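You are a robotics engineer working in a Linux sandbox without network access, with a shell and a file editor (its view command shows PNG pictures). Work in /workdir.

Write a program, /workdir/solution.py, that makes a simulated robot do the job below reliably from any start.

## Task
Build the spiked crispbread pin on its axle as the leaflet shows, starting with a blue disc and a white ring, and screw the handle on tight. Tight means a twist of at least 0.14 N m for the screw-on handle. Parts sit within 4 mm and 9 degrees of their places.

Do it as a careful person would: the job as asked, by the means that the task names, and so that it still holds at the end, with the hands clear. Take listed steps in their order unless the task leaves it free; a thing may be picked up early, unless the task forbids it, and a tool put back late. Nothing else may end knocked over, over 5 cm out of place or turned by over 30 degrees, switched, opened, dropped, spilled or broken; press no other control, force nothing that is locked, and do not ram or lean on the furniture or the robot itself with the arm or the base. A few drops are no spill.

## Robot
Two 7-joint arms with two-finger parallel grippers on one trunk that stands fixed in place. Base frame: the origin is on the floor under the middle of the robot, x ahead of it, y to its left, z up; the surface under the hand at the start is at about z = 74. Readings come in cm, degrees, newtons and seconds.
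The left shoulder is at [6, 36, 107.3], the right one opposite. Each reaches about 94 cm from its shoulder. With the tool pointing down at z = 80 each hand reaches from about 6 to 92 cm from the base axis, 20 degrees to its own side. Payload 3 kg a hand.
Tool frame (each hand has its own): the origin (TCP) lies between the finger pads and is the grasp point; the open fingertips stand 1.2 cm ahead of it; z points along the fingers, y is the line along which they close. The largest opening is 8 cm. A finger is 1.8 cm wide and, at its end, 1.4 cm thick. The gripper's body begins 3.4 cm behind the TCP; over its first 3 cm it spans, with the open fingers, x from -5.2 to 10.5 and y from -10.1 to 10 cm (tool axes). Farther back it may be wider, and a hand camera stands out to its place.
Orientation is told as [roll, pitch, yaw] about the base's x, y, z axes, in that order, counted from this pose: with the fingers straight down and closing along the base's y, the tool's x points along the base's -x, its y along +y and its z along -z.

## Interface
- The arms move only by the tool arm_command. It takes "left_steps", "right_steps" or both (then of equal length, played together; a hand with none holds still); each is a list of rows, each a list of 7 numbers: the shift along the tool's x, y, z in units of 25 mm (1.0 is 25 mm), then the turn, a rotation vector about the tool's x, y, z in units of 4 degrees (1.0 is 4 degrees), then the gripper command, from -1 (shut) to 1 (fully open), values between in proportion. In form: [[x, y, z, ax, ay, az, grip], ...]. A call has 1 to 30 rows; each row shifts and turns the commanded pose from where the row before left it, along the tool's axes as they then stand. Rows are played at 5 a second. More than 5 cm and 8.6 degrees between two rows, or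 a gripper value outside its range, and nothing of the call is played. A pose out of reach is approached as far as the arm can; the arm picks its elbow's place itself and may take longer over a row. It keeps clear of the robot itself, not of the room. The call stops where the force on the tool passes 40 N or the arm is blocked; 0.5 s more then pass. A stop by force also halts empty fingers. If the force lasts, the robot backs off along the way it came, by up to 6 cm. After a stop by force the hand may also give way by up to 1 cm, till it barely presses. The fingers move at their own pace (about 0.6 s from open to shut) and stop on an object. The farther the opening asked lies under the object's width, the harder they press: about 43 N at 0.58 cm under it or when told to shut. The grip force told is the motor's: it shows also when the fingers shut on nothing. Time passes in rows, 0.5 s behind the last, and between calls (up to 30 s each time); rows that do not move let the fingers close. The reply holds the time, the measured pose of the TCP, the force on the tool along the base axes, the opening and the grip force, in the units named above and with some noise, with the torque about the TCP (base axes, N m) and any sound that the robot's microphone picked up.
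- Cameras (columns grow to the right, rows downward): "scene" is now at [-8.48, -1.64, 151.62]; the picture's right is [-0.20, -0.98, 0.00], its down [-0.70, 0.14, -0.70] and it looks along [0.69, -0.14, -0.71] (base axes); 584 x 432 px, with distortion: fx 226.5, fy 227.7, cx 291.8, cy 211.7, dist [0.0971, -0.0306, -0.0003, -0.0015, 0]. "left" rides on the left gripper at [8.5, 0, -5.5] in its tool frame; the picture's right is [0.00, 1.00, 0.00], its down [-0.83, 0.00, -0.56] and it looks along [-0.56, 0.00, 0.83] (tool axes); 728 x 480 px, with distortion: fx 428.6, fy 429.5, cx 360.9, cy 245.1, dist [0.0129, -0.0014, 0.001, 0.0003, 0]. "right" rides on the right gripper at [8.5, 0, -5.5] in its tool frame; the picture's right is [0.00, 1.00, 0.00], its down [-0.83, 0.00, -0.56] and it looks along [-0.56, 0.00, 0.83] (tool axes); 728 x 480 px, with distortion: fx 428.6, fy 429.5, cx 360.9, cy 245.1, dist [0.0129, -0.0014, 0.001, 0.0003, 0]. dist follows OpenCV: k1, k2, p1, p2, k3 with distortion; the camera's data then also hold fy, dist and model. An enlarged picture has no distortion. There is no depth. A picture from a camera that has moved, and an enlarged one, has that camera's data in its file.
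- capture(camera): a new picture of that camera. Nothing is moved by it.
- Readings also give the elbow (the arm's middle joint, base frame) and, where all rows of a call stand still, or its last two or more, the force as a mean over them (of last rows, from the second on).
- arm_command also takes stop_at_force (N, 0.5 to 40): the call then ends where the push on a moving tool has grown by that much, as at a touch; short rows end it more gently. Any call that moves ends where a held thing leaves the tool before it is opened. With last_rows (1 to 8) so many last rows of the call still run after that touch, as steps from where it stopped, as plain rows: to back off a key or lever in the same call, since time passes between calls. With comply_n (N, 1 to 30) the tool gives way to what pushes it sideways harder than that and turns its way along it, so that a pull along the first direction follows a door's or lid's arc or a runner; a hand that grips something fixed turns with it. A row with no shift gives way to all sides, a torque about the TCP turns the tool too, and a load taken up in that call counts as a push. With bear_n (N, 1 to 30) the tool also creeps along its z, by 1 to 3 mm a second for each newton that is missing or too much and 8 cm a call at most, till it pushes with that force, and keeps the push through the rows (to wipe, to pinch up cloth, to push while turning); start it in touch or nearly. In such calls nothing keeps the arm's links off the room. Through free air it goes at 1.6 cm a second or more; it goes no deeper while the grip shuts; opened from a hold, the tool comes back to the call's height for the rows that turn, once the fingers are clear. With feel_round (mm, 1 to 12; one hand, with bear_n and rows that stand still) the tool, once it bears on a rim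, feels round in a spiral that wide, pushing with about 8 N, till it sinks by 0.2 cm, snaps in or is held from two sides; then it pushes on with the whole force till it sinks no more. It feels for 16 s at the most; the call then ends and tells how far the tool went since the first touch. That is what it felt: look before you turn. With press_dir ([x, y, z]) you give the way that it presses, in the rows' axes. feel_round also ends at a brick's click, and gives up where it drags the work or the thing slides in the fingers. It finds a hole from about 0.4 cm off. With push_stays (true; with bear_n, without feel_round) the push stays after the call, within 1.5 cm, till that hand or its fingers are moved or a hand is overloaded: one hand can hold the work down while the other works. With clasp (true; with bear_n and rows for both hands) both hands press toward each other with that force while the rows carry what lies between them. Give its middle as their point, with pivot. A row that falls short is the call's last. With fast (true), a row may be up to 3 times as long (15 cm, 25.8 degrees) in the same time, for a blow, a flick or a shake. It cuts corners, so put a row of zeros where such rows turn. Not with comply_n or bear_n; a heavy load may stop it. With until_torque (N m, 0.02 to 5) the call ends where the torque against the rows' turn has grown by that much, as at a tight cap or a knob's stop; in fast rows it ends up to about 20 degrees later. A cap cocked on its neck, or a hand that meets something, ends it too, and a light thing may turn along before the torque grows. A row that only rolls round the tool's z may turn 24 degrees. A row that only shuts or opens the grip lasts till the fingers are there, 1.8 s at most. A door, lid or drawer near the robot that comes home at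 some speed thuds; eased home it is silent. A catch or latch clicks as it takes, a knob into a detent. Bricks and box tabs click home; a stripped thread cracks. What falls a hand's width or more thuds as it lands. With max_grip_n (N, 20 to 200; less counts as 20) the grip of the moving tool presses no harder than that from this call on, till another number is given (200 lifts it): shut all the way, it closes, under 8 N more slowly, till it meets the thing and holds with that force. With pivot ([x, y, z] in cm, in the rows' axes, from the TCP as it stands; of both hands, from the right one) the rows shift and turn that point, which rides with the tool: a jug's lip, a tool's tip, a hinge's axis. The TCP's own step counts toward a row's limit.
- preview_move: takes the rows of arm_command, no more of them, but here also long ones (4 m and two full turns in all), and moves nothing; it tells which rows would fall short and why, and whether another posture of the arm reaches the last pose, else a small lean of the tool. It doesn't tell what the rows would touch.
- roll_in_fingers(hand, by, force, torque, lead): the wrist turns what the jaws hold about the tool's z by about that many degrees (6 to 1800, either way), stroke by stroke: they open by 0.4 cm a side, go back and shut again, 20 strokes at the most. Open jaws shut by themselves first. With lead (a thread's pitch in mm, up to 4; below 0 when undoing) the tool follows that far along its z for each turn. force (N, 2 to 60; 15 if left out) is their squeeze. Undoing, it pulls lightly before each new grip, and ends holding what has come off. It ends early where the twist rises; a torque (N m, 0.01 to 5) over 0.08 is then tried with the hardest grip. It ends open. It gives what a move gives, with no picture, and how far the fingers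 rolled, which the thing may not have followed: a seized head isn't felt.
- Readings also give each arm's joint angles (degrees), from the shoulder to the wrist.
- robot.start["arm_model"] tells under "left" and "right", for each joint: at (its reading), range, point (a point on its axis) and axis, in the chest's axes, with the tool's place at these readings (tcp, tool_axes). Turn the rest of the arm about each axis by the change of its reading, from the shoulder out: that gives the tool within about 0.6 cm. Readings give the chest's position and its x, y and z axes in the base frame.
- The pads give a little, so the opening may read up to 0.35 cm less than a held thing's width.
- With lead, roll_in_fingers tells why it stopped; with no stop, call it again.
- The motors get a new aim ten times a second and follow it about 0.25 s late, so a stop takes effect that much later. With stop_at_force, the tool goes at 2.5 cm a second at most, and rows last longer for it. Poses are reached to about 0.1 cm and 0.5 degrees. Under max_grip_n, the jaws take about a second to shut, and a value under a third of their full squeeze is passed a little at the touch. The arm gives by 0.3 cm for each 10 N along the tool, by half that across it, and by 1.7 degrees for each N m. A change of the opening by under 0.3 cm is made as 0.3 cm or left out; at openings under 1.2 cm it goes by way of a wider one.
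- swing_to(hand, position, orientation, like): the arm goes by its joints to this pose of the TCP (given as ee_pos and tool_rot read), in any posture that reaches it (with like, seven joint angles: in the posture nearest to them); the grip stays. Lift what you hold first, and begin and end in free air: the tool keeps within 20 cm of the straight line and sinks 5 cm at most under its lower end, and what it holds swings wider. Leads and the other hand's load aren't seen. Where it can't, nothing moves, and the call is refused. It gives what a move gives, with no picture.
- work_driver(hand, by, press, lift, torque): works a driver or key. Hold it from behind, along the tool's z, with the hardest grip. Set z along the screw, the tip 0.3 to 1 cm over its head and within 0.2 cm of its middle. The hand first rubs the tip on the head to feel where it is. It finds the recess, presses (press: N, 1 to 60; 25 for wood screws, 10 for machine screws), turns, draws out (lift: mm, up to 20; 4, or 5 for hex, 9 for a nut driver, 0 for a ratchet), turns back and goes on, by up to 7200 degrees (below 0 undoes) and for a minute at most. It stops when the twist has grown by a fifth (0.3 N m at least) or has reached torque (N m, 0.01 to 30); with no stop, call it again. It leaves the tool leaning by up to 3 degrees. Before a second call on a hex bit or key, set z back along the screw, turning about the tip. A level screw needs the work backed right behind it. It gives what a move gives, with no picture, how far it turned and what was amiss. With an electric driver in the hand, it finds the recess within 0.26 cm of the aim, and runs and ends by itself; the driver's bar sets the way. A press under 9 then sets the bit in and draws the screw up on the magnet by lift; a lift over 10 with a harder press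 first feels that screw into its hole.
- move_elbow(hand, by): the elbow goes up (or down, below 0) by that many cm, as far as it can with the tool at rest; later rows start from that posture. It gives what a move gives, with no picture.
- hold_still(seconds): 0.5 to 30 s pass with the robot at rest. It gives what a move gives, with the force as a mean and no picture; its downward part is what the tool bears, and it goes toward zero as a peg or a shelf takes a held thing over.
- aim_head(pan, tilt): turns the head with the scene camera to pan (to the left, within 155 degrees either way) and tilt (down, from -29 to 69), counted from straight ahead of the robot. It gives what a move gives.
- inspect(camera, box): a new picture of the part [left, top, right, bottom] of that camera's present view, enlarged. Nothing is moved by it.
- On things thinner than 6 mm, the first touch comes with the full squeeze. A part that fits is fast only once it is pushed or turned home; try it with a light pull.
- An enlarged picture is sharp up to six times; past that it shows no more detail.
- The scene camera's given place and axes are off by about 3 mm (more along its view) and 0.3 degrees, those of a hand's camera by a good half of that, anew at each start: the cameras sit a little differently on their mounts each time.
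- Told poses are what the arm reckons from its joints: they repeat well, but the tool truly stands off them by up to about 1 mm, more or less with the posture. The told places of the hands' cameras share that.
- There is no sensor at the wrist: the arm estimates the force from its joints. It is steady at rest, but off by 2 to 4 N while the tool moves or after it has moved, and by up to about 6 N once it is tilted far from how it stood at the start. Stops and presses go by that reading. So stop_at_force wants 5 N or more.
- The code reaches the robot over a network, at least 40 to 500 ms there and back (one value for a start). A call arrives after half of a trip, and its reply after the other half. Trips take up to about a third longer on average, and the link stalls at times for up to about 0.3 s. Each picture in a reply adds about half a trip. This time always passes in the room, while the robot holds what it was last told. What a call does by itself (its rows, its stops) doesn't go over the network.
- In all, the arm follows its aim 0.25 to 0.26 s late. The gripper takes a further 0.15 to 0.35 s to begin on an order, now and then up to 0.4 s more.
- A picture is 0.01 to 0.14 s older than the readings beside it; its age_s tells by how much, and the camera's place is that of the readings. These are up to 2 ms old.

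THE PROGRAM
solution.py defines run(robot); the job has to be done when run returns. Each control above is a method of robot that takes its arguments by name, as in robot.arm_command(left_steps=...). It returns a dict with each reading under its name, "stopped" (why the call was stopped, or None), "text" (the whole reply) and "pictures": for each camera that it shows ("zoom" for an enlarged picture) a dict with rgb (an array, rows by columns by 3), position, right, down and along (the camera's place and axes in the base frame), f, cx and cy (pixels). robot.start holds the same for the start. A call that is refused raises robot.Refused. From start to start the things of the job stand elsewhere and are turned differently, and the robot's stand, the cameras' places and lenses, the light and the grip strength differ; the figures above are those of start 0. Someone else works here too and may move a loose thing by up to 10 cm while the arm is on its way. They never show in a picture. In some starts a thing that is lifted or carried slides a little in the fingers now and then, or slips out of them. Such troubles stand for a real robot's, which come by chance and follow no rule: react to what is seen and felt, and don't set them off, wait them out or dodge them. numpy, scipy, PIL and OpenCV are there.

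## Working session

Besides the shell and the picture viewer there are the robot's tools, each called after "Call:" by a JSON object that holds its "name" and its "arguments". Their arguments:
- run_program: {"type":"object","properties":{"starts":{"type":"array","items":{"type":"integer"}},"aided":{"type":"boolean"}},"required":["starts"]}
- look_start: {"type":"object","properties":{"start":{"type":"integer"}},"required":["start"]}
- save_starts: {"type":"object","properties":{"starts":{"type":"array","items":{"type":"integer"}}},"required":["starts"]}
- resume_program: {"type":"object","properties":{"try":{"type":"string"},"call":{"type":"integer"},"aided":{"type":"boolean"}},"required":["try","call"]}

Start 0 reads:
time_s: 0.0
left_ee_pos: [59.05, 11.94, 107.41]
left_tool_rot: [0.0, 0.0, 0.0]
left_force: [0.0, 0.0, 0.0]
left_wrist_torque: [0.0, 0.0, 0.0]
left_gripper_width: 7.99
left_finger_force: 0.1
left_joint angles: [19.7, 5.8, 4.8, 110.8, -0.5, 63.4, 24.8]
left_elbow: [16.49, 31.48, 137.9]
right_ee_pos: [51.08, -34.57, 106.5]
right_tool_rot: [0.0, 0.0, 0.0]
right_force: [0.0, 0.0, 0.0]
right_wrist_torque: [0.0, 0.0, 0.0]
right_gripper_width: 7.99
right_finger_force: 0.1
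right_joint angles: [2.4, -16.1, -0.6, 137.2, -0.2, 58.9, 2.0]
right_elbow: [5.22, -36.1, 139.9]
chest position: [0.0, 0.01, 107.31]
chest axes: [[1.0, 0.0, 0.0], [0.0, 1.0, 0.0], [0.0, 0.0, 1.0]]
head pan, tilt: [-11.6, 45.6]
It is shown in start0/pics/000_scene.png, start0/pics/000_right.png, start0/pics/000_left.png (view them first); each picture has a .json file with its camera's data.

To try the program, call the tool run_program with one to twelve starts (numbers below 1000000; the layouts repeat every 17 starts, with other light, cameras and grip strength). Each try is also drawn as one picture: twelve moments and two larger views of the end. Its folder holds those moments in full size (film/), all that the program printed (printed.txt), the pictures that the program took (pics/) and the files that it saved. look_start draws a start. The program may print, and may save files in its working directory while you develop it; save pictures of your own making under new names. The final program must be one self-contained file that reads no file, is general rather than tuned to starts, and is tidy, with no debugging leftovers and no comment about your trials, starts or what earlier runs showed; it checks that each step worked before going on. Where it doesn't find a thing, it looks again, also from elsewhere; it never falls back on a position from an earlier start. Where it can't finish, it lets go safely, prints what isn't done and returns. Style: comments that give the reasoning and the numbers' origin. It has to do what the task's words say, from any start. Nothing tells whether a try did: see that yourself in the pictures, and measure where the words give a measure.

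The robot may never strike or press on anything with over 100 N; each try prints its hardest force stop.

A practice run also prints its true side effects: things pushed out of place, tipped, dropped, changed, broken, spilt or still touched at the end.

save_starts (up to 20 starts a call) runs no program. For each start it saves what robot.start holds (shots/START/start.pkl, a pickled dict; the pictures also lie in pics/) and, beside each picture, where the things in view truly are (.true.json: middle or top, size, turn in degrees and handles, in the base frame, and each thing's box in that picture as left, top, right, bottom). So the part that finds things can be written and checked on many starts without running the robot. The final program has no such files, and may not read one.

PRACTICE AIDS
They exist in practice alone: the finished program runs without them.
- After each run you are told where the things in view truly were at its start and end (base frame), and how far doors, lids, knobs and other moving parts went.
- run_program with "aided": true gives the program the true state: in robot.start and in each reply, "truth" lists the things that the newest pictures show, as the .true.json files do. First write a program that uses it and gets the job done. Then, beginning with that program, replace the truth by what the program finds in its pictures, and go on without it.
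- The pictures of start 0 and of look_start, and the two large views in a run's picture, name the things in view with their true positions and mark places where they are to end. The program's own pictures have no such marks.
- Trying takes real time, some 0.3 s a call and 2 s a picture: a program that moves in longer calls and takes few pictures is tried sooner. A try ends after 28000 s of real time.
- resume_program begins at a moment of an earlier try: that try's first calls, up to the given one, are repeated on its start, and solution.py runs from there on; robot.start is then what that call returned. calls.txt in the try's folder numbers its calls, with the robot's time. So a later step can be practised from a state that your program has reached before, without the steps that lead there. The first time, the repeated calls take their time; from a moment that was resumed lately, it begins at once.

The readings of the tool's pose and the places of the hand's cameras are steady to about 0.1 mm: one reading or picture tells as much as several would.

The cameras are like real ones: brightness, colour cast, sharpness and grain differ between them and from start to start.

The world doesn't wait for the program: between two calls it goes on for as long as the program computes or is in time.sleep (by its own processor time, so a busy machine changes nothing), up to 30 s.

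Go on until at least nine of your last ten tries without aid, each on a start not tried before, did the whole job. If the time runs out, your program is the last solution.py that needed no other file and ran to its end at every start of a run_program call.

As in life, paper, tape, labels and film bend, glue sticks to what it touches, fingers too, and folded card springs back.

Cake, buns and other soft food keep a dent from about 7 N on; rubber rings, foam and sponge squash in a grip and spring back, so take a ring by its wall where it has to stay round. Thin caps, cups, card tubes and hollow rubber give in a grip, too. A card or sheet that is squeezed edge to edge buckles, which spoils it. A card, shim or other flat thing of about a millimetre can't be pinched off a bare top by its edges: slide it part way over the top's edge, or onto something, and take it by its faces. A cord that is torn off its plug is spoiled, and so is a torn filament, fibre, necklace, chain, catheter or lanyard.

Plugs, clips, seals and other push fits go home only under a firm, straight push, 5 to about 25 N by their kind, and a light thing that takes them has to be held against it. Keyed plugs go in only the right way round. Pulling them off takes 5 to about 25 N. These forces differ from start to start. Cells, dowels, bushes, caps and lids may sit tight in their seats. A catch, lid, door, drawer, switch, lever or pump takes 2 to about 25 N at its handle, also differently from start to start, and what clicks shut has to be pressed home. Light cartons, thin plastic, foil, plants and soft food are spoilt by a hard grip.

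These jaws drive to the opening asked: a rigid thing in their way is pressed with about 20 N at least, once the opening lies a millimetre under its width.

```bash
cd /workdir; ls -laR . | head -50; cat start0/pics/*.json; nproc; free -g; python3 -c "import cv2, scipy, numpy; print(cv2.__version__, scipy.__version__, numpy.__version__)"; python3 --version
```

```text
.:
total 16
drwxr-xr-x  4 agent agent 4096 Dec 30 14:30 .
drwxr-xr-x 22 root  root  4096 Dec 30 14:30 ..
drwxr-xr-x  2 agent agent 4096 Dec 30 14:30 pics
drwxr-xr-x  3 agent agent 4096 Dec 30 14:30 start0

./pics:
total 8
drwxr-xr-x 2 agent agent 4096 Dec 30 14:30 .
drwxr-xr-x 4 agent agent 4096 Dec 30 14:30 ..

./start0:
total 12
drwxr-xr-x 3 agent agent 4096 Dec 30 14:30 .
drwxr-xr-x 4 agent agent 4096 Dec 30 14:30 ..
drwxr-xr-x 2 agent agent 4096 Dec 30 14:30 pics

./start0/pics:
total 1172
drwxr-xr-x 2 agent agent   4096 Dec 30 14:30 .
drwxr-xr-x 3 agent agent   4096 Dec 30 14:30 ..
-rw-r--r-- 1 agent agent    272 Jan  1  1970 000_left.json
-rw-r--r-- 1 agent agent 408878 Jan  1  1970 000_left.png
-rw-r--r-- 1 agent agent    272 Jan  1  1970 000_right.json
-rw-r--r-- 1 agent agent 403030 Jan  1  1970 000_right.png
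-rw-r--r-- 1 agent agent    277 Jan  1  1970 000_scene.json
-rw-r--r-- 1 agent agent 360727 Jan  1  1970 000_scene.png
{"position": [50.52, 11.96, 112.92], "right": [-0.0004, 1.0, -0.0022], "down": [0.8266, 0.0016, 0.5629], "along": [0.5629, -0.0017, -0.8266], "f": 428.6, "cx": 360.9, "cy": 245.1, "fy": 429.5, "dist": [0.0129, -0.0014, 0.001, 0.0003, 0], "model": "radial", "age_s": 0.043}{"position": [42.56, -34.62, 112.02], "right": [0.0002, 1.0, -0.0024], "down": [0.8263, 0.0011, 0.5632], "along": [0.5632, -0.0021, -0.8263], "f": 428.6, "cx": 360.9, "cy": 245.1, "fy": 429.5, "dist": [0.0129, -0.0014, 0.001, 0.0003, 0], "model": "radial", "age_s": 0.039}{"position": [-8.48, -1.64, 151.62], "right": [-0.2018, -0.9794, 0.0], "down": [-0.6996, 0.1441, -0.6999], "along": [0.6855, -0.1412, -0.7143], "f": 226.5, "cx": 291.8, "cy": 211.7, "fy": 227.7, "dist": [0.0971, -0.0306, -0.0003, -0.0015, 0], "model": "radial", "age_s": 0.028}2
               total        used        free      shared  buff/cache   available
Mem:               3           0           3           0           0           3
Swap:              0           0           0
4.12.0 1.16.1 2.3.5
Python 3.13.15
```

View /workdir/start0/pics/000_scene.png

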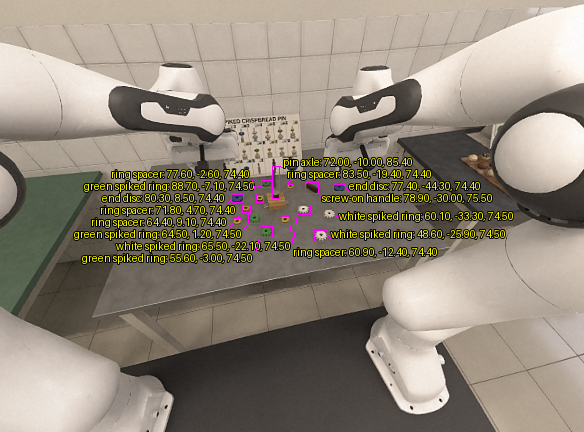

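View /workdir/start0/pics/000_right.png

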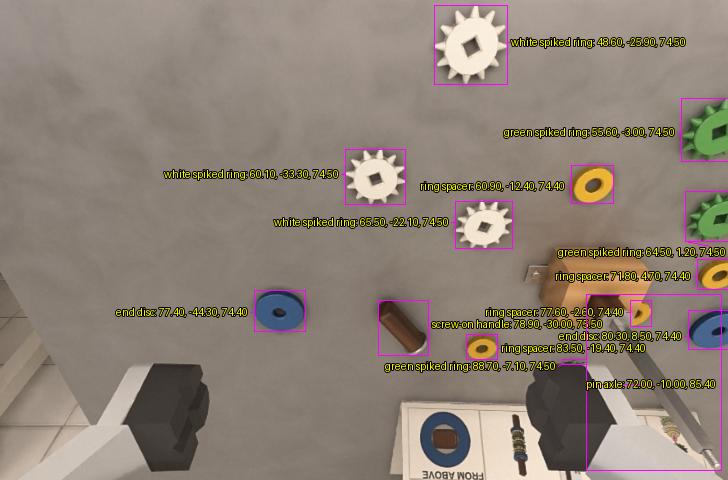

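View /workdir/start0/pics/000_left.png

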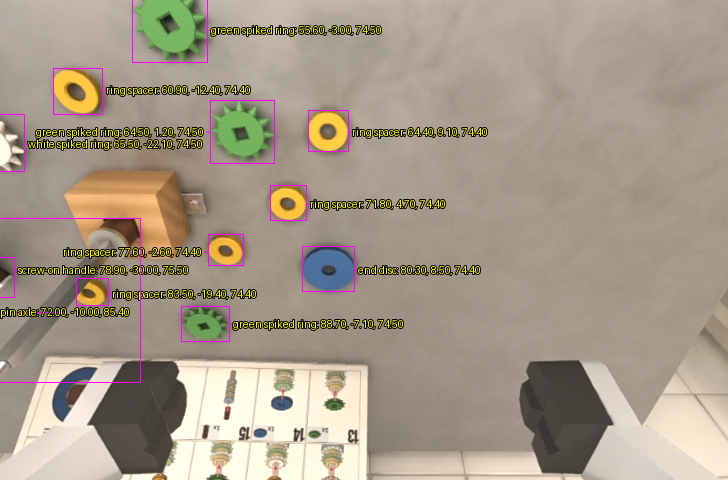

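Call:
{"name": "save_starts", "arguments": {"starts": [0,1,2,3,4,5,6,7,8,9,10,11,12,13,14,15,16]}}

```text
shots/0: start.pkl, pics/000_scene.true.json, pics/000_right.true.json, pics/000_left.true.json
shots/1: start.pkl, pics/000_scene.true.json, pics/000_right.true.json, pics/000_left.true.json
shots/2: start.pkl, pics/000_scene.true.json, pics/000_right.true.json, pics/000_left.true.json
shots/3: start.pkl, pics/000_scene.true.json, pics/000_right.true.json, pics/000_left.true.json
shots/4: start.pkl, pics/000_scene.true.json, pics/000_right.true.json, pics/000_left.true.json
shots/5: start.pkl, pics/000_scene.true.json, pics/000_right.true.json, pics/000_left.true.json
shots/6: start.pkl, pics/000_scene.true.json, pics/000_right.true.json, pics/000_left.true.json
shots/7: start.pkl, pics/000_scene.true.json, pics/000_right.true.json, pics/000_left.true.json
shots/8: start.pkl, pics/000_scene.true.json, pics/000_right.true.json, pics/000_left.true.json
shots/9: start.pkl, pics/000_scene.true.json, pics/000_right.true.json, pics/000_left.true.json
shots/10: start.pkl, pics/000_scene.true.json, pics/000_right.true.json, pics/000_left.true.json
shots/11: start.pkl, pics/000_scene.true.json, pics/000_right.true.json, pics/000_left.true.json
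shots/12: start.pkl, pics/000_scene.true.json, pics/000_right.true.json, pics/000_left.true.json
shots/13: start.pkl, pics/000_scene.true.json, pics/000_right.true.json, pics/000_left.true.json
shots/14: start.pkl, pics/000_scene.true.json, pics/000_right.true.json, pics/000_left.true.json
shots/15: start.pkl, pics/000_scene.true.json, pics/000_right.true.json, pics/000_left.true.json
shots/16: start.pkl, pics/000_scene.true.json, pics/000_right.true.json, pics/000_left.true.json
```

```bash
cd /workdir; ls shots/0 shots/0/pics; cat shots/0/pics/000_scene.true.json; python3 -c "
import pickle
d=pickle.load(open('shots/0/start.pkl','rb'))
for k,v in d.items():
    if k=='pictures':
        for c,p in v.items():
            print(c,{a:(b if a!='rgb' else b.shape) for a,b in p.items()})
    else: print(k,repr(v))
"
```

```text
shots/0:
pics
start.pkl

shots/0/pics:
000_left.json
000_left.png
000_left.true.json
000_right.json
000_right.png
000_right.true.json
000_scene.json
000_scene.png
000_scene.true.json
{"time_s": 0.0, "things": [{"name": "end disc", "centre": [80.3, 8.5, 74.4], "size": [5.8, 5.8, 0.9], "yaw": 1.0, "tilt": 0, "foot_top_z": [74.0, 74.9], "box": [231, 194, 243, 202]}, {"name": "white spiked ring", "centre": [48.6, -25.9, 74.5], "size": [5.8, 5.8, 1.1], "yaw": -150.0, "tilt": 0, "foot_top_z": [74.0, 75.1], "box": [314, 230, 327, 241]}, {"name": "ring spacer", "centre": [71.8, 4.7, 74.4], "size": [3.6, 3.6, 0.9], "yaw": -93.0, "tilt": 0, "foot_top_z": [74.0, 74.9], "box": [242, 205, 250, 212]}, {"name": "green spiked ring", "centre": [88.7, -7.1, 74.5], "size": [5.6, 5.6, 1.1], "yaw": 15.0, "tilt": 0, "foot_top_z": [74.0, 75.1], "box": [261, 180, 272, 187]}, {"name": "ring spacer", "centre": [83.5, -19.4, 74.4], "size": [3.6, 3.6, 0.9], "yaw": 19.0, "tilt":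 0, "foot_top_z": [74.0, 74.9], "box": [287, 184, 293, 189]}, {"name": "white spiked ring", "centre": [65.5, -22.1, 74.5], "size": [5.8, 5.8, 1.1], "yaw": -18.0, "tilt": 0, "foot_top_z": [74.0, 75.1], "box": [297, 205, 310, 214]}, {"name": "ring spacer", "centre": [77.6, -2.6, 74.4], "size": [3.6, 3.6, 0.9], "yaw": -30.0, "tilt": 0, "foot_top_z": [74.0, 74.9], "box": [256, 195, 263, 202]}, {"name": "green spiked ring", "centre": [64.5, 1.2, 74.5], "size": [5.6, 5.6, 1.1], "yaw": -170.0, "tilt": 0, "foot_top_z": [74.0, 75.1], "box": [248, 213, 261, 223]}, {"name": "ring spacer", "centre": [60.9, -12.4, 74.4], "size": [3.6, 3.6, 0.9], "yaw": -169.0, "tilt": 0, "foot_top_z": [74.0, 74.9], "box": [281, 216, 289, 223]}, {"name": "white spiked ring", "centre": [60.1, -33.3, 74.5], "size": [5.8, 5.8, 1.1], "yaw": 111.0, "tilt": 0, "foot_top_z": [74.0, 75.1], "box": [323, 209, 335, 219]}, {"name": "ring spacer", "centre": [64.4, 9.1, 74.4], "size": [3.6, 3.6, 0.9], "yaw": -67.0, "tilt": 0, "foot_top_z": [74.0, 74.9], "box": [233, 218, 241, 225]}, {"name": "green spiked ring", "centre": [55.6, -3.0, 74.5], "size": [5.6, 5.6, 1.1], "yaw": 114.0, "tilt": 0, "foot_top_z": [74.0, 75.1], "box": [259, 226, 272, 237]}, {"name": "end disc", "centre": [77.4, -44.3, 74.4], "size": [5.8, 5.8, 0.9], "yaw": -124.0, "tilt": 0, "foot_top_z": [74.0, 74.9], "box": [333, 184, 345, 191]}, {"name": "screw-on handle", "centre": [78.9, -30.0, 75.5], "size": [3.2, 3.2, 7.0], "yaw": -143.0, "tilt": 92, "foot_top_z": [73.8, 77.2], "box": [305, 182, 318, 193]}, {"name": "pin axle", "centre": [72.0, -10.0, 85.4], "size": [3.2, 3.2, 21.2], "yaw": -90.0, "tilt": 0, "foot_top_z": [74.8, 96.0], "box": [272, 166, 279, 198]}]}stopped None
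text 'time_s: 0.0\nleft_ee_pos: [59.05, 11.94, 107.41]\nleft_tool_rot: [0.0, 0.0, 0.0]\nleft_force: [0.0, 0.0, 0.0]\nleft_wrist_torque: [0.0, 0.0, 0.0]\nleft_gripper_width: 7.99\nleft_finger_force: 0.1\nleft_joint angles: [19.7, 5.8, 4.8, 110.8, -0.5, 63.4, 24.8]\nleft_elbow: [16.49, 31.48, 137.9]\nright_ee_pos: [51.08, -34.57, 106.5]\nright_tool_rot: [0.0, 0.0, 0.0]\nright_force: [0.0, 0.0, 0.0]\nright_wrist_torque: [0.0, 0.0, 0.0]\nright_gripper_width: 7.99\nright_finger_force: 0.1\nright_joint angles: [2.4, -16.1, -0.6, 137.2, -0.2, 58.9, 2.0]\nright_elbow: [5.22, -36.1, 139.9]\nchest position: [0.0, 0.01, 107.31]\nchest axes: [[1.0, 0.0, 0.0], [0.0, 1.0, 0.0], [0.0, 0.0, 1.0]]\nhead pan, tilt: [-11.6, 45.6]'
time_s 0.0
left_ee_pos [59.05, 11.94, 107.41]
left_tool_rot [0.0, 0.0, 0.0]
left_force [0.0, 0.0, 0.0]
left_wrist_torque [0.0, 0.0, 0.0]
left_gripper_width 7.99
left_finger_force 0.1
left_joint angles [19.7, 5.8, 4.8, 110.8, -0.5, 63.4, 24.8]
left_elbow [16.49, 31.48, 137.9]
right_ee_pos [51.08, -34.57, 106.5]
right_tool_rot [0.0, 0.0, 0.0]
right_force [0.0, 0.0, 0.0]
right_wrist_torque [0.0, 0.0, 0.0]
right_gripper_width 7.99
right_finger_force 0.1
right_joint angles [2.4, -16.1, -0.6, 137.2, -0.2, 58.9, 2.0]
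right_elbow [5.22, -36.1, 139.9]
chest position [0.0, 0.01, 107.31]
chest axes [[1.0, 0.0, 0.0], [0.0, 1.0, 0.0], [0.0, 0.0, 1.0]]
head pan, tilt [-11.6, 45.6]
scene {'position': array([ -8.48,  -1.64, 151.62]), 'right': array([-0.2018, -0.9794,  0.    ]), 'down': array([-0.6996,  0.1441, -0.6999]), 'along': array([ 0.6855, -0.1412, -0.7143]), 'f': 226.5, 'cx': 291.8, 'cy': 211.7, 'fy': 227.7, 'dist': array([ 0.0971, -0.0306, -0.0003, -0.0015,  0.    ]), 'model': 'radial', 'age_s': 0.028, 'rgb': (432, 584, 3)}
right {'position': array([ 42.56, -34.62, 112.02]), 'right': array([ 2.0e-04,  1.0e+00, -2.4e-03]), 'down': array([0.8263, 0.0011, 0.5632]), 'along': array([ 0.5632, -0.0021, -0.8263]), 'f': 428.6, 'cx': 360.9, 'cy': 245.1, 'fy': 429.5, 'dist': array([ 0.0129, -0.0014,  0.001 ,  0.0003,  0.    ]), 'model': 'radial', 'age_s': 0.039, 'rgb': (480, 728, 3)}
left {'position': array([ 50.52,  11.96, 112.92]), 'right': array([-4.0e-04,  1.0e+00, -2.2e-03]), 'down': array([0.8266, 0.0016, 0.5629]), 'along': array([ 0.5629, -0.0017, -0.8266]), 'f': 428.6, 'cx': 360.9, 'cy': 245.1, 'fy': 429.5, 'dist': array([ 0.0129, -0.0014,  0.001 ,  0.0003,  0.    ]), 'model': 'radial', 'age_s': 0.043, 'rgb': (480, 728, 3)}
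arm_model {'left': {'at': [19.72, 5.81, 4.82, 110.77, -0.54, 63.44, 24.78], 'range': [[-164.0, 164.0], [-99.0, 99.0], [-164.0, 164.0], [6.0, 174.0], [-164.0, 164.0], [-33.0, 179.0], [-209.0, 119.0]], 'point': [[6.0, 36.0, 0.0], [6.0, 36.0, 0.0], [9.01, 34.92, 31.44], [16.48, 31.51, 30.6], [51.05, 15.65, 20.81], [51.05, 15.65, 20.81], [59.04, 11.96, 10.11]], 'axis': [[0.0, 0.0, -1.0], [0.3375, 0.9413, 0.0], [-0.0954, 0.0342, -0.9949], [0.415, 0.9098, -0.0085], [-0.8122, 0.3747, 0.4472], [0.4188, 0.9081, -0.0001], [0.0001, 0.0001, 1.0]], 'slides': [False, False, False, False, False, False, False], 'tcp': [59.04, 11.96, 0.11], 'tool_axes': [[-1.0, -0.0003, 0.0001], [-0.0003, 1.0, -0.0001], [-0.0001, -0.0001, -1.0]]}, 'right': {'at': [2.41, -16.11, -0.57, 137.18, -0.18, 58.9, 1.96], 'range': [[-164.0, 164.0], [-99.0, 99.0], [-164.0, 164.0], [6.0, 174.0], [-164.0, 164.0], [-33.0, 179.0], [-209.0, 119.0]], 'point': [[6.0, -36.0, 0.0], [6.0, -36.0, 0.0], [-2.76, -36.37, 30.36], [5.16, -36.12, 32.65], [42.29, -34.87, 19.9], [42.29, -34.87, 19.9], [51.09, -34.57, 9.2]], 'axis': [[0.0, 0.0, 1.0], [-0.0421, 0.9991, 0.0], [-0.2773, -0.0117, 0.9607], [-0.0325, 0.9995, 0.0028], [0.856, 0.0293, -0.5161], [-0.0341, 0.9994, 0.0001], [0.0005, 0.0001, -1.0]], 'slides': [False, False, False, False, False, False, False], 'tcp': [51.09, -34.57, -0.8], 'tool_axes': [[-1.0, 0.0001, -0.0005], [0.0001, 1.0, 0.0001], [0.0005, 0.0001, -1.0]]}}
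```

```bash
cd /workdir; python3 -c "
import cv2,numpy as np
ims=[cv2.imread(f'shots/{i}/pics/000_scene.png') for i in range(17)]
print([i.shape for i in ims])
ims=[cv2.resize(i,(584,432)) for i in ims]
for k in range(2):
    s=ims[k*9:k*9+9]
    while len(s)<9: s.append(s[0]*0)
    cv2.imwrite(f'/tmp/m{k}.png',np.vstack([np.hstack(s[r*3:r*3+3]) for r in range(3)]))
"
```

```text
[(432, 584, 3), (432, 584, 3), (432, 584, 3), (432, 584, 3), (432, 584, 3), (432, 584, 3), (432, 584, 3), (432, 584, 3), (432, 584, 3), (432, 584, 3), (432, 584, 3), (432, 584, 3), (432, 584, 3), (432, 584, 3), (432, 584, 3), (432, 584, 3), (432, 584, 3)]
```

View /tmp/m0.png

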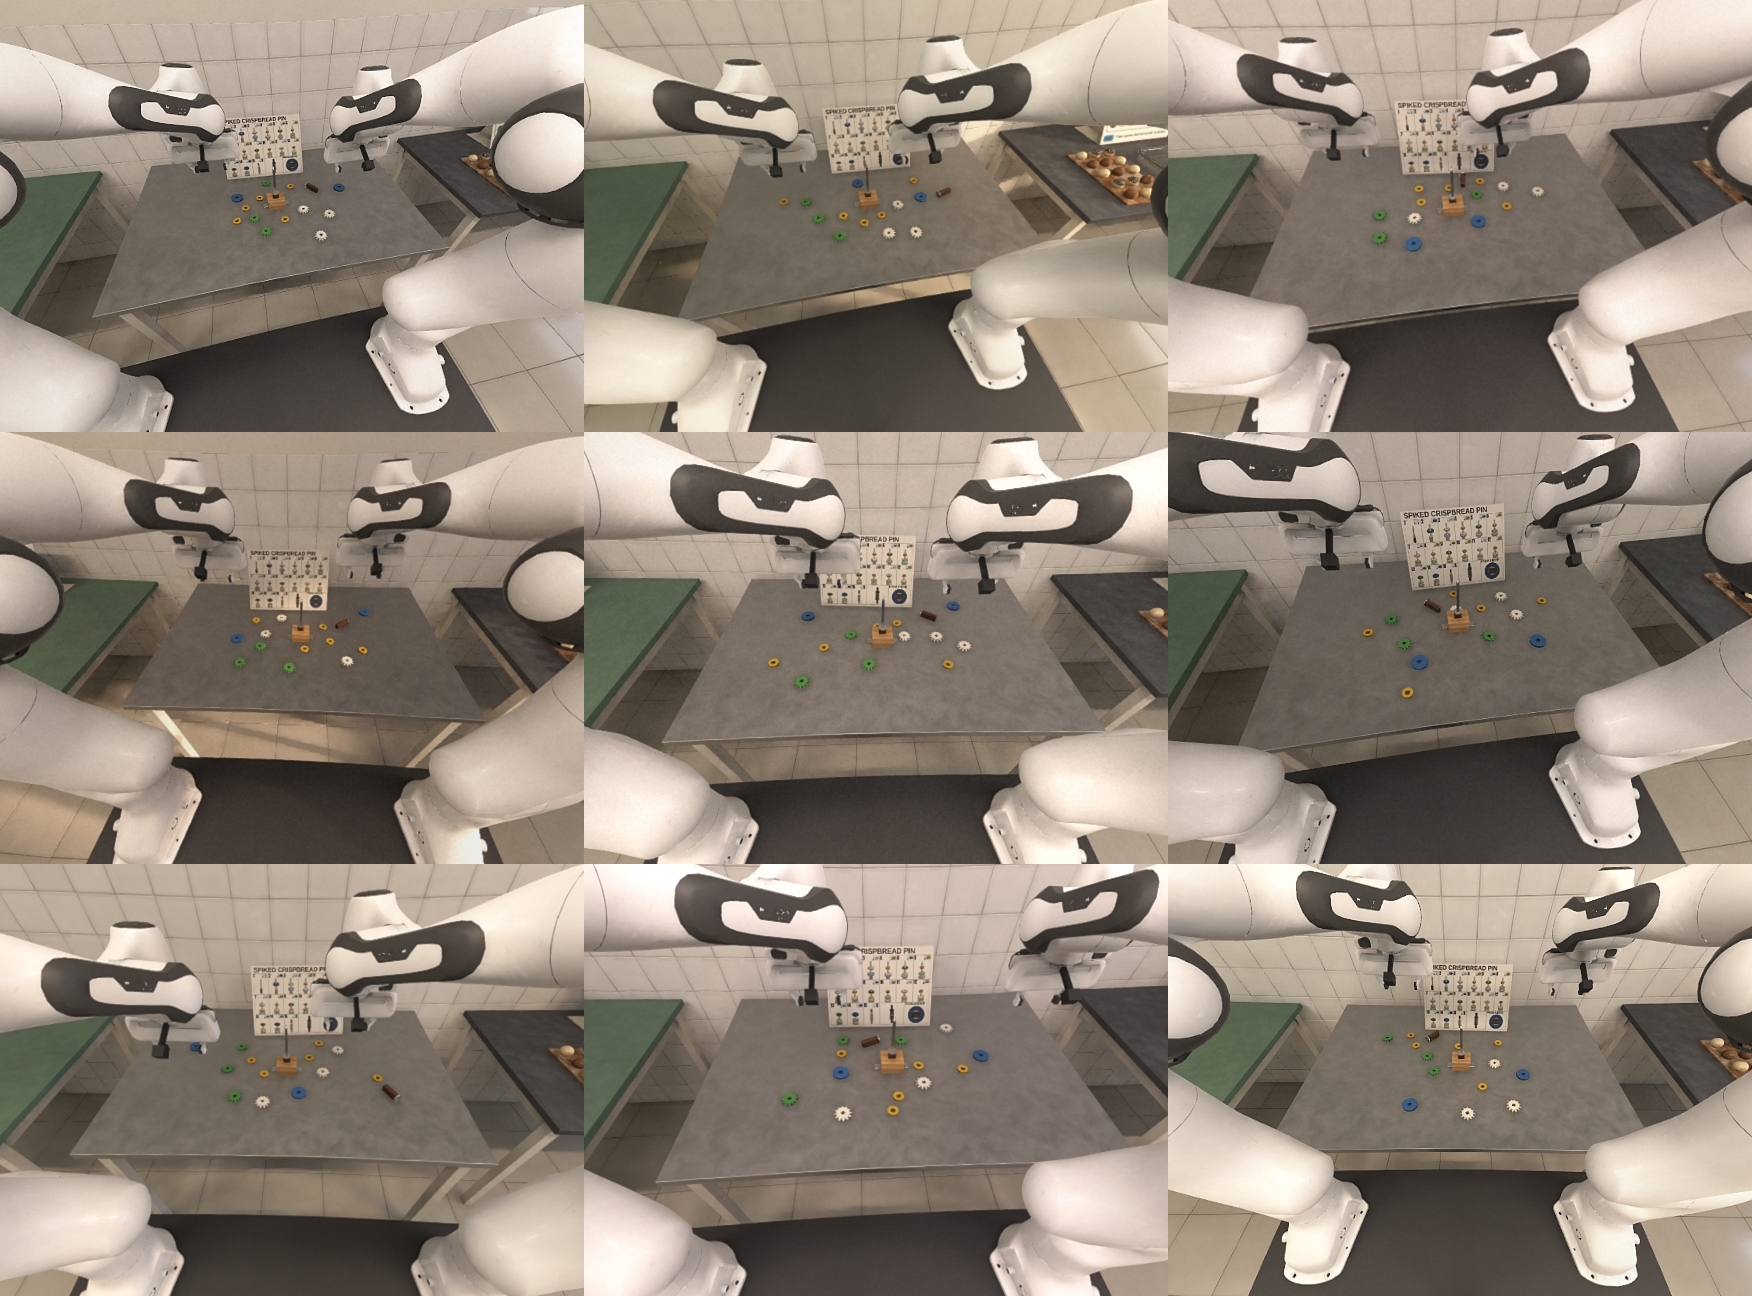

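View /tmp/m1.png

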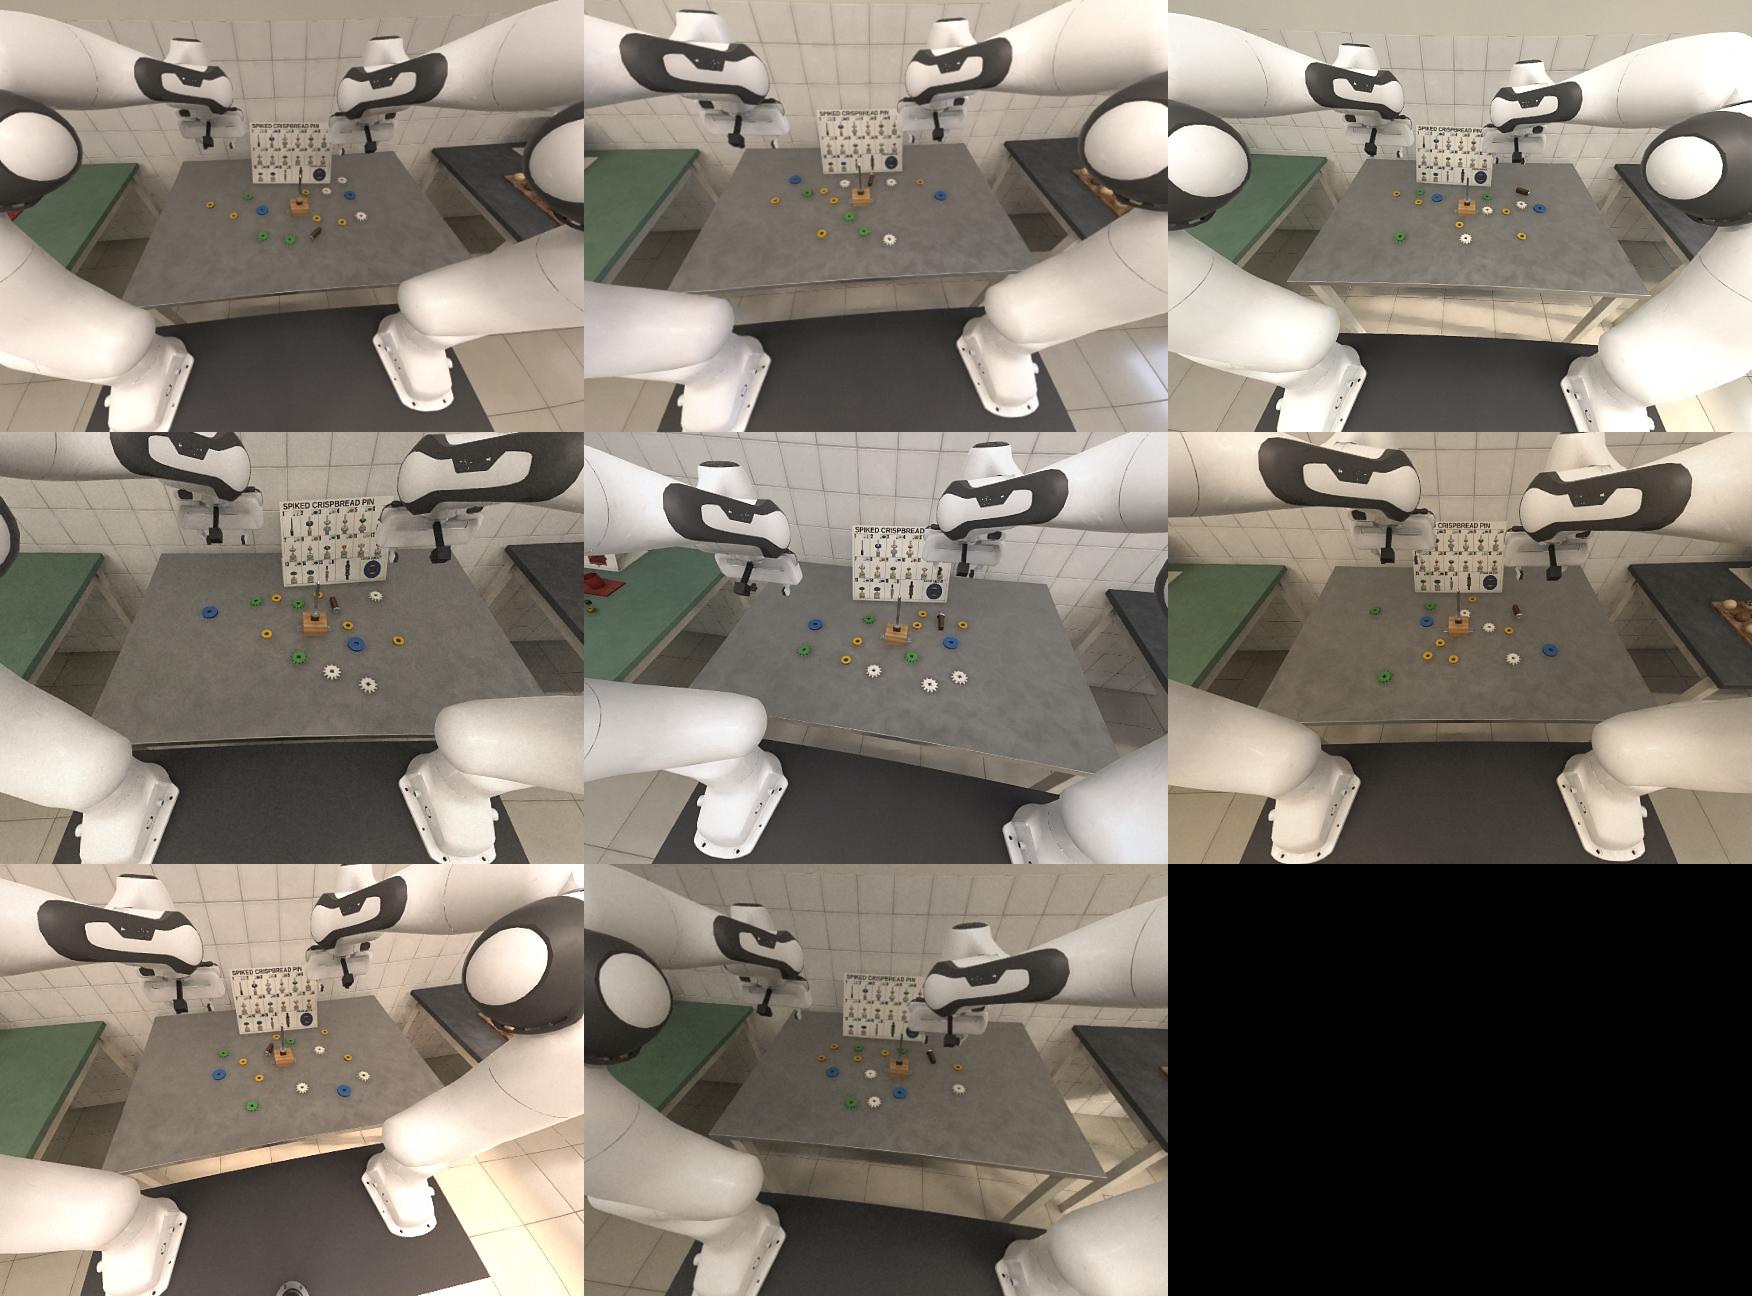

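```bash
cd /workdir; python3 -c "
import json,pickle
for i in range(17):
    T={}
    for c in ['scene','left','right']:
        for t in json.load(open(f'shots/{i}/pics/000_{c}.true.json'))['things']:
            T[(t['name'],tuple(t['centre']))]=t
    d=pickle.load(open(f'shots/{i}/start.pkl','rb'))
    print('==',i,len(T),d['left_ee_pos'],d['right_ee_pos'],d['chest position'],d['head pan, tilt'])
    by={}
    for k,t in T.items(): by.setdefault(k[0],[]).append(t)
    for n,ts in sorted(by.items()):
        print('  ',n,ts[0]['size'],ts[0]['foot_top_z'],[(t['centre'][0],t['centre'][1])+((t['yaw'],t['tilt']) if n in('pin axle','screw-on handle') else ()) for t in ts])
"
```

```text
== 0 15 [59.05, 11.94, 107.41] [51.08, -34.57, 106.5] [0.0, 0.01, 107.31] [-11.6, 45.6]
   end disc [5.8, 5.8, 0.9] [74.0, 74.9] [(80.3, 8.5), (77.4, -44.3)]
   green spiked ring [5.6, 5.6, 1.1] [74.0, 75.1] [(88.7, -7.1), (64.5, 1.2), (55.6, -3.0)]
   pin axle [3.2, 3.2, 21.2] [74.8, 96.0] [(72.0, -10.0, -90.0, 0)]
   ring spacer [3.6, 3.6, 0.9] [74.0, 74.9] [(71.8, 4.7), (83.5, -19.4), (77.6, -2.6), (60.9, -12.4), (64.4, 9.1)]
   screw-on handle [3.2, 3.2, 7.0] [73.8, 77.2] [(78.9, -30.0, -143.0, 92)]
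   white spiked ring [5.8, 5.8, 1.1] [74.0, 75.1] [(48.6, -25.9), (65.5, -22.1), (60.1, -33.3)]
== 1 15 [51.75, 16.44, 105.2] [45.36, -24.64, 109.24] [0.01, 0.01, 107.3] [-9.9, 49.9]
   end disc [5.8, 5.8, 0.9] [74.0, 74.9] [(75.8, -6.7), (61.0, -35.1)]
   green spiked ring [5.6, 5.6, 1.1] [74.0, 75.1] [(45.3, 4.3), (56.1, 12.7), (66.8, 18.2)]
   pin axle [3.2, 3.2, 21.2] [74.8, 96.0] [(62.0, -10.0, -90.0, 0)]
   ring spacer [3.6, 3.6, 0.9] [74.0, 74.9] [(53.3, -14.7), (72.6, -34.8), (55.7, 2.0), (50.4, -6.5), (68.7, 28.1)]
   screw-on handle [3.2, 3.2, 7.0] [73.8, 77.2] [(61.2, -46.3, -72.0, 92)]
   white spiked ring [5.8, 5.8, 1.1] [74.0, 75.1] [(43.3, -15.8), (41.9, -26.9), (58.1, -23.1)]
== 2 15 [56.58, 25.57, 104.45] [50.47, -16.93, 106.46] [0.0, 0.01, 107.29] [-6.6, 50.1]
   end disc [5.8, 5.8, 0.9] [74.0, 74.9] [(41.8, 10.9), (49.2, -14.3)]
   green spiked ring [5.6, 5.6, 1.1] [74.0, 75.1] [(56.6, 24.1), (63.4, -15.8), (45.8, 23.1)]
   pin axle [3.2, 3.2, 21.2] [74.8, 96.0] [(57.0, -5.0, -90.0, 0)]
   ring spacer [3.6, 3.6, 0.9] [74.0, 74.9] [(68.8, -4.4), (55.5, -27.0), (69.8, 8.7), (71.4, -18.6), (61.8, 7.8)]
   screw-on handle [3.2, 3.2, 7.0] [73.8, 77.2] [(72.4, -10.9, 175.0, 92)]
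   white spiked ring [5.8, 5.8, 1.1] [74.0, 75.1] [(53.8, 10.5), (62.2, -42.1), (67.1, -28.1)]
== 3 15 [56.43, 27.32, 113.82] [61.56, -20.52, 113.22] [0.01, 0.03, 107.29] [2.7, 45.7]
   end disc [5.8, 5.8, 0.9] [74.0, 74.9] [(69.3, 30.6), (92.2, -34.1)]
   green spiked ring [5.6, 5.6, 1.1] [74.0, 75.1] [(64.5, 18.9), (54.3, 26.2), (52.4, 4.7)]
   pin axle [3.2, 3.2, 21.2] [74.8, 96.0] [(72.0, 0.0, -90.0, 0)]
   ring spacer [3.6, 3.6, 0.9] [74.0, 74.9] [(83.1, 23.4), (79.3, -11.4), (63.7, -2.1), (64.0, -28.6), (69.1, -14.2)]
   screw-on handle [3.2, 3.2, 7.0] [73.8, 77.2] [(80.8, -20.7, 126.0, 92)]
   white spiked ring [5.8, 5.8, 1.1] [74.0, 75.1] [(73.0, 17.2), (57.2, -20.7), (85.6, 10.4)]
== 4 15 [50.0, 11.93, 112.77] [46.75, -24.17, 112.91] [0.0, 0.01, 107.29] [-1.1, 46.1]
   end disc [5.8, 5.8, 0.9] [74.0, 74.9] [(82.7, 27.2), (88.4, -38.8)]
   green spiked ring [5.6, 5.6, 1.1] [74.0, 75.1] [(47.3, 24.0), (54.6, 0.5), (70.3, 7.8)]
   pin axle [3.2, 3.2, 21.2] [74.8, 96.0] [(67.0, -5.0, -90.0, 0)]
   ring spacer [3.6, 3.6, 0.9] [74.0, 74.9] [(63.4, 18.1), (77.1, -11.8), (75.4, -3.4), (53.7, -28.9), (56.2, 35.7)]
   screw-on handle [3.2, 3.2, 7.0] [73.8, 77.2] [(80.6, -25.9, -123.0, 92)]
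   white spiked ring [5.8, 5.8, 1.1] [74.0, 75.1] [(68.6, -27.4), (69.2, -14.2), (63.1, -37.3)]
== 5 15 [48.5, 17.59, 113.18] [54.36, -37.08, 104.87] [0.01, 0.0, 107.31] [-7.6, 51.2]
   end disc [5.8, 5.8, 0.9] [74.0, 74.9] [(46.1, 5.6), (50.0, -38.3)]
   green spiked ring [5.6, 5.6, 1.1] [74.0, 75.1] [(54.3, -20.8), (55.0, 10.7), (68.0, 15.7)]
   pin axle [3.2, 3.2, 21.2] [74.8, 96.0] [(62.0, -10.0, -90.0, 0)]
   ring spacer [3.6, 3.6, 0.9] [74.0, 74.9] [(69.7, -20.6), (70.6, -46.5), (62.2, 24.1), (80.0, -10.5), (34.6, 9.7)]
   screw-on handle [3.2, 3.2, 7.0] [73.8, 77.2] [(72.5, -1.0, -136.0, 92)]
   white spiked ring [5.8, 5.8, 1.1] [74.0, 75.1] [(75.8, -30.3), (64.3, -34.0), (70.1, -10.3)]
== 6 15 [45.03, 30.23, 107.09] [50.67, -12.39, 111.03] [0.01, 0.01, 107.29] [1.7, 45.2]
   end disc [5.8, 5.8, 0.9] [74.0, 74.9] [(85.2, 46.2), (59.0, 0.0)]
   green spiked ring [5.6, 5.6, 1.1] [74.0, 75.1] [(71.2, 29.6), (56.5, 23.9), (85.5, 26.0)]
   pin axle [3.2, 3.2, 21.2] [74.8, 96.0] [(72.0, 5.0, -90.0, 0)]
   ring spacer [3.6, 3.6, 0.9] [74.0, 74.9] [(89.0, -9.0), (67.5, -31.4), (79.0, -4.4), (68.7, 14.2), (76.6, 20.4)]
   screw-on handle [3.2, 3.2, 7.0] [73.8, 77.2] [(59.2, -34.4, 30.0, 92)]
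   white spiked ring [5.8, 5.8, 1.1] [74.0, 75.1] [(84.4, -17.1), (70.3, -9.8), (54.2, 13.3)]
== 7 15 [52.68, 9.88, 111.98] [53.12, -43.19, 109.89] [0.01, -0.0, 107.29] [-2.7, 47.2]
   end disc [5.8, 5.8, 0.9] [74.0, 74.9] [(64.3, 8.5), (70.6, -44.0)]
   green spiked ring [5.6, 5.6, 1.1] [74.0, 75.1] [(53.1, 24.8), (80.7, -14.8), (81.7, 8.1)]
   pin axle [3.2, 3.2, 21.2] [74.8, 96.0] [(67.0, -10.0, -90.0, 0)]
   ring spacer [3.6, 3.6, 0.9] [74.0, 74.9] [(74.1, 8.5), (46.7, -8.7), (64.0, -35.6), (66.4, -19.9), (52.6, -11.1)]
   screw-on handle [3.2, 3.2, 7.0] [73.8, 77.2] [(79.5, -2.7, 114.0, 92)]
   white spiked ring [5.8, 5.8, 1.1] [74.0, 75.1] [(46.5, 7.3), (58.0, -20.4), (87.5, -34.4)]
== 8 15 [57.83, 18.37, 114.05] [60.29, -33.62, 110.39] [0.0, -0.0, 107.3] [0.6, 49.9]
   end disc [5.8, 5.8, 0.9] [74.0, 74.9] [(40.5, 20.0), (56.0, -26.8)]
   green spiked ring [5.6, 5.6, 1.1] [74.0, 75.1] [(57.7, 11.9), (79.1, 36.4), (66.6, 15.7)]
   pin axle [3.2, 3.2, 21.2] [74.8, 96.0] [(62.0, 0.0, -90.0, 0)]
   ring spacer [3.6, 3.6, 0.9] [74.0, 74.9] [(81.3, 25.3), (76.0, -18.0), (73.6, 1.4), (49.2, -8.9), (74.0, 21.8)]
   screw-on handle [3.2, 3.2, 7.0] [73.8, 77.2] [(79.7, 14.0, -46.0, 92)]
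   white spiked ring [5.8, 5.8, 1.1] [74.0, 75.1] [(36.5, -2.4), (40.2, -20.4), (62.4, -15.1)]
== 9 15 [62.97, 19.43, 109.67] [53.54, -27.3, 111.04] [0.03, -0.01, 107.28] [-4.9, 47.8]
   end disc [5.8, 5.8, 0.9] [74.0, 74.9] [(63.4, 7.8), (70.0, -37.3)]
   green spiked ring [5.6, 5.6, 1.1] [74.0, 75.1] [(44.9, -4.1), (73.6, 15.0), (47.9, 7.4)]
   pin axle [3.2, 3.2, 21.2] [74.8, 96.0] [(62.0, -10.0, -90.0, 0)]
   ring spacer [3.6, 3.6, 0.9] [74.0, 74.9] [(73.9, -14.8), (55.8, -17.6), (69.0, 33.1), (52.6, -28.8), (60.8, 21.1)]
   screw-on handle [3.2, 3.2, 7.0] [73.8, 77.2] [(46.5, -15.4, -46.0, 92)]
   white spiked ring [5.8, 5.8, 1.1] [74.0, 75.1] [(74.0, -25.8), (55.5, -38.4), (82.0, -36.0)]
== 10 15 [53.8, 29.17, 112.95] [57.0, -22.36, 111.74] [0.0, -0.01, 107.3] [-4.0, 48.4]
   end disc [5.8, 5.8, 0.9] [74.0, 74.9] [(83.5, 33.1), (67.8, -38.4)]
   green spiked ring [5.6, 5.6, 1.1] [74.0, 75.1] [(48.5, -0.6), (56.9, 5.6), (73.0, 25.7)]
   pin axle [3.2, 3.2, 21.2] [74.8, 96.0] [(67.0, 0.0, -90.0, 0)]
   ring spacer [3.6, 3.6, 0.9] [74.0, 74.9] [(74.1, 18.0), (67.3, 12.8), (48.5, 16.8), (77.9, -30.5), (68.8, 39.5)]
   screw-on handle [3.2, 3.2, 7.0] [73.8, 77.2] [(80.2, -5.3, 168.0, 92)]
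   white spiked ring [5.8, 5.8, 1.1] [74.0, 75.1] [(78.7, -15.7), (43.8, -10.9), (79.3, 8.0)]
== 11 15 [59.04, 27.96, 112.75] [61.81, -14.37, 109.61] [-0.0, -0.0, 107.31] [2.2, 44.3]
   end disc [5.8, 5.8, 0.9] [74.0, 74.9] [(81.5, 15.8), (75.5, -36.2)]
   green spiked ring [5.6, 5.6, 1.1] [74.0, 75.1] [(54.5, 29.0), (83.0, -10.5), (85.6, 25.4)]
   pin axle [3.2, 3.2, 21.2] [74.8, 96.0] [(72.0, 0.0, -90.0, 0)]
   ring spacer [3.6, 3.6, 0.9] [74.0, 74.9] [(77.4, 24.9), (72.4, -19.3), (83.4, 37.6), (57.0, -24.6), (62.6, 3.2)]
   screw-on handle [3.2, 3.2, 7.0] [73.8, 77.2] [(87.2, -29.6, 63.0, 92)]
   white spiked ring [5.8, 5.8, 1.1] [74.0, 75.1] [(54.6, 0.1), (77.8, -27.5), (72.9, -10.1)]
== 12 15 [58.12, 15.06, 108.73] [46.76, -30.41, 110.48] [-0.01, 0.02, 107.3] [-1.9, 52.3]
   end disc [5.8, 5.8, 0.9] [74.0, 74.9] [(65.7, 28.4), (49.1, -23.8)]
   green spiked ring [5.6, 5.6, 1.1] [74.0, 75.1] [(71.0, 11.5), (43.9, -3.9), (69.1, -4.8)]
   pin axle [3.2, 3.2, 21.2] [74.8, 96.0] [(57.0, -10.0, -90.0, 0)]
   ring spacer [3.6, 3.6, 0.9] [74.0, 74.9] [(54.4, 7.0), (72.4, 3.6), (57.4, -22.2), (49.9, -38.3), (73.7, -12.9)]
   screw-on handle [3.2, 3.2, 7.0] [73.8, 77.2] [(67.2, -18.4, 7.0, 92)]
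   white spiked ring [5.8, 5.8, 1.1] [74.0, 75.1] [(38.1, -14.2), (72.3, -35.2), (33.2, -24.7)]
== 13 15 [45.16, 39.95, 105.94] [59.25, -10.3, 107.78] [-0.01, -0.01, 107.28] [9.7, 48.5]
   end disc [5.8, 5.8, 0.9] [74.0, 74.9] [(63.6, 38.7), (63.0, -16.1)]
   green spiked ring [5.6, 5.6, 1.1] [74.0, 75.1] [(49.7, 38.4), (53.4, -1.8), (70.5, 17.6)]
   pin axle [3.2, 3.2, 21.2] [74.8, 96.0] [(62.0, 5.0, -90.0, 0)]
   ring spacer [3.6, 3.6, 0.9] [74.0, 74.9] [(70.2, -2.7), (77.4, -4.4), (47.8, 21.7), (73.5, -20.9), (57.5, 19.6)]
   screw-on handle [3.2, 3.2, 7.0] [73.8, 77.2] [(72.7, -12.2, -178.0, 92)]
   white spiked ring [5.8, 5.8, 1.1] [74.0, 75.1] [(42.4, -8.8), (47.3, -18.7), (44.8, 10.9)]
== 14 15 [51.47, 15.71, 113.6] [47.35, -21.29, 111.68] [-0.02, 0.0, 107.29] [-0.5, 50.3]
   end disc [5.8, 5.8, 0.9] [74.0, 74.9] [(66.9, 13.8), (50.8, -35.9)]
   green spiked ring [5.6, 5.6, 1.1] [74.0, 75.1] [(76.4, 13.1), (38.9, 26.6), (73.4, 37.2)]
   pin axle [3.2, 3.2, 21.2] [74.8, 96.0] [(62.0, 0.0, -90.0, 0)]
   ring spacer [3.6, 3.6, 0.9] [74.0, 74.9] [(46.5, 2.0), (81.1, -6.6), (54.6, 7.4), (61.1, -21.1), (48.1, 12.0)]
   screw-on handle [3.2, 3.2, 7.0] [73.8, 77.2] [(71.6, -25.8, 8.0, 92)]
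   white spiked ring [5.8, 5.8, 1.1] [74.0, 75.1] [(46.7, -20.9), (63.0, -13.0), (71.4, -2.7)]
== 15 15 [53.02, 17.3, 111.64] [57.52, -27.82, 112.03] [0.01, -0.01, 107.3] [-10.2, 50.8]
   end disc [5.8, 5.8, 0.9] [74.0, 74.9] [(58.7, 19.8), (40.0, -32.6)]
   green spiked ring [5.6, 5.6, 1.1] [74.0, 75.1] [(39.3, 6.4), (71.5, 17.9), (74.7, -15.6)]
   pin axle [3.2, 3.2, 21.2] [74.8, 96.0] [(62.0, -10.0, -90.0, 0)]
   ring spacer [3.6, 3.6, 0.9] [74.0, 74.9] [(79.3, -8.9), (58.2, -40.7), (53.3, 2.3), (78.3, -34.8), (64.5, 8.9)]
   screw-on handle [3.2, 3.2, 7.0] [73.8, 77.2] [(69.6, -4.2, -29.0, 92)]
   white spiked ring [5.8, 5.8, 1.1] [74.0, 75.1] [(46.2, -43.7), (44.7, -15.4), (65.8, -28.6)]
== 16 15 [58.21, 38.63, 108.75] [50.98, -11.38, 108.23] [0.0, 0.01, 107.3] [6.6, 45.1]
   end disc [5.8, 5.8, 0.9] [74.0, 74.9] [(67.8, 29.5), (59.0, -1.1)]
   green spiked ring [5.6, 5.6, 1.1] [74.0, 75.1] [(51.5, 17.8), (86.7, -1.0), (86.0, 20.8)]
   pin axle [3.2, 3.2, 21.2] [74.8, 96.0] [(72.0, 0.0, -90.0, 0)]
   ring spacer [3.6, 3.6, 0.9] [74.0, 74.9] [(78.1, 19.8), (83.7, 7.2), (85.6, 33.0), (77.1, -26.4), (76.3, 36.7)]
   screw-on handle [3.2, 3.2, 7.0] [73.8, 77.2] [(82.0, -14.9, -164.0, 92)]
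   white spiked ring [5.8, 5.8, 1.1] [74.0, 75.1] [(68.5, 12.4), (63.9, -25.3), (53.1, 8.8)]
```

```bash
cd /workdir; cat > solution.py <<'EOF'
import numpy as np, cv2
def run(robot):
    r=robot.inspect(camera='scene', box=[245,110,335,185])
    print(r['text']); print({k:v for k,v in r['pictures']['zoom'].items() if k!='rgb'}, r['pictures']['zoom']['rgb'].shape)
    r=robot.inspect(camera='scene', box=[255,160,315,215])
    r=robot.inspect(camera='left', box=[400,200,728,480])
    r=robot.inspect(camera='right', box=[364,200,728,480])
    print(r['text']); print({k:v for k,v in r['pictures']['zoom'].items() if k!='rgb'}, r['pictures']['zoom']['rgb'].shape)
    r=robot.arm_command(left_steps=[[0,0,0,0,0,0,1]])
    print(r['text']); print(r.keys(), r['pictures'].keys())
    print([a for a in dir(robot) if not a.startswith('_')])
    r=robot.preview_move(left_steps=[[0,0,0,0,0,10,1],[-20,0,0,0,0,0,1]])
    print(r)
EOF
```

```text
(no output)
```

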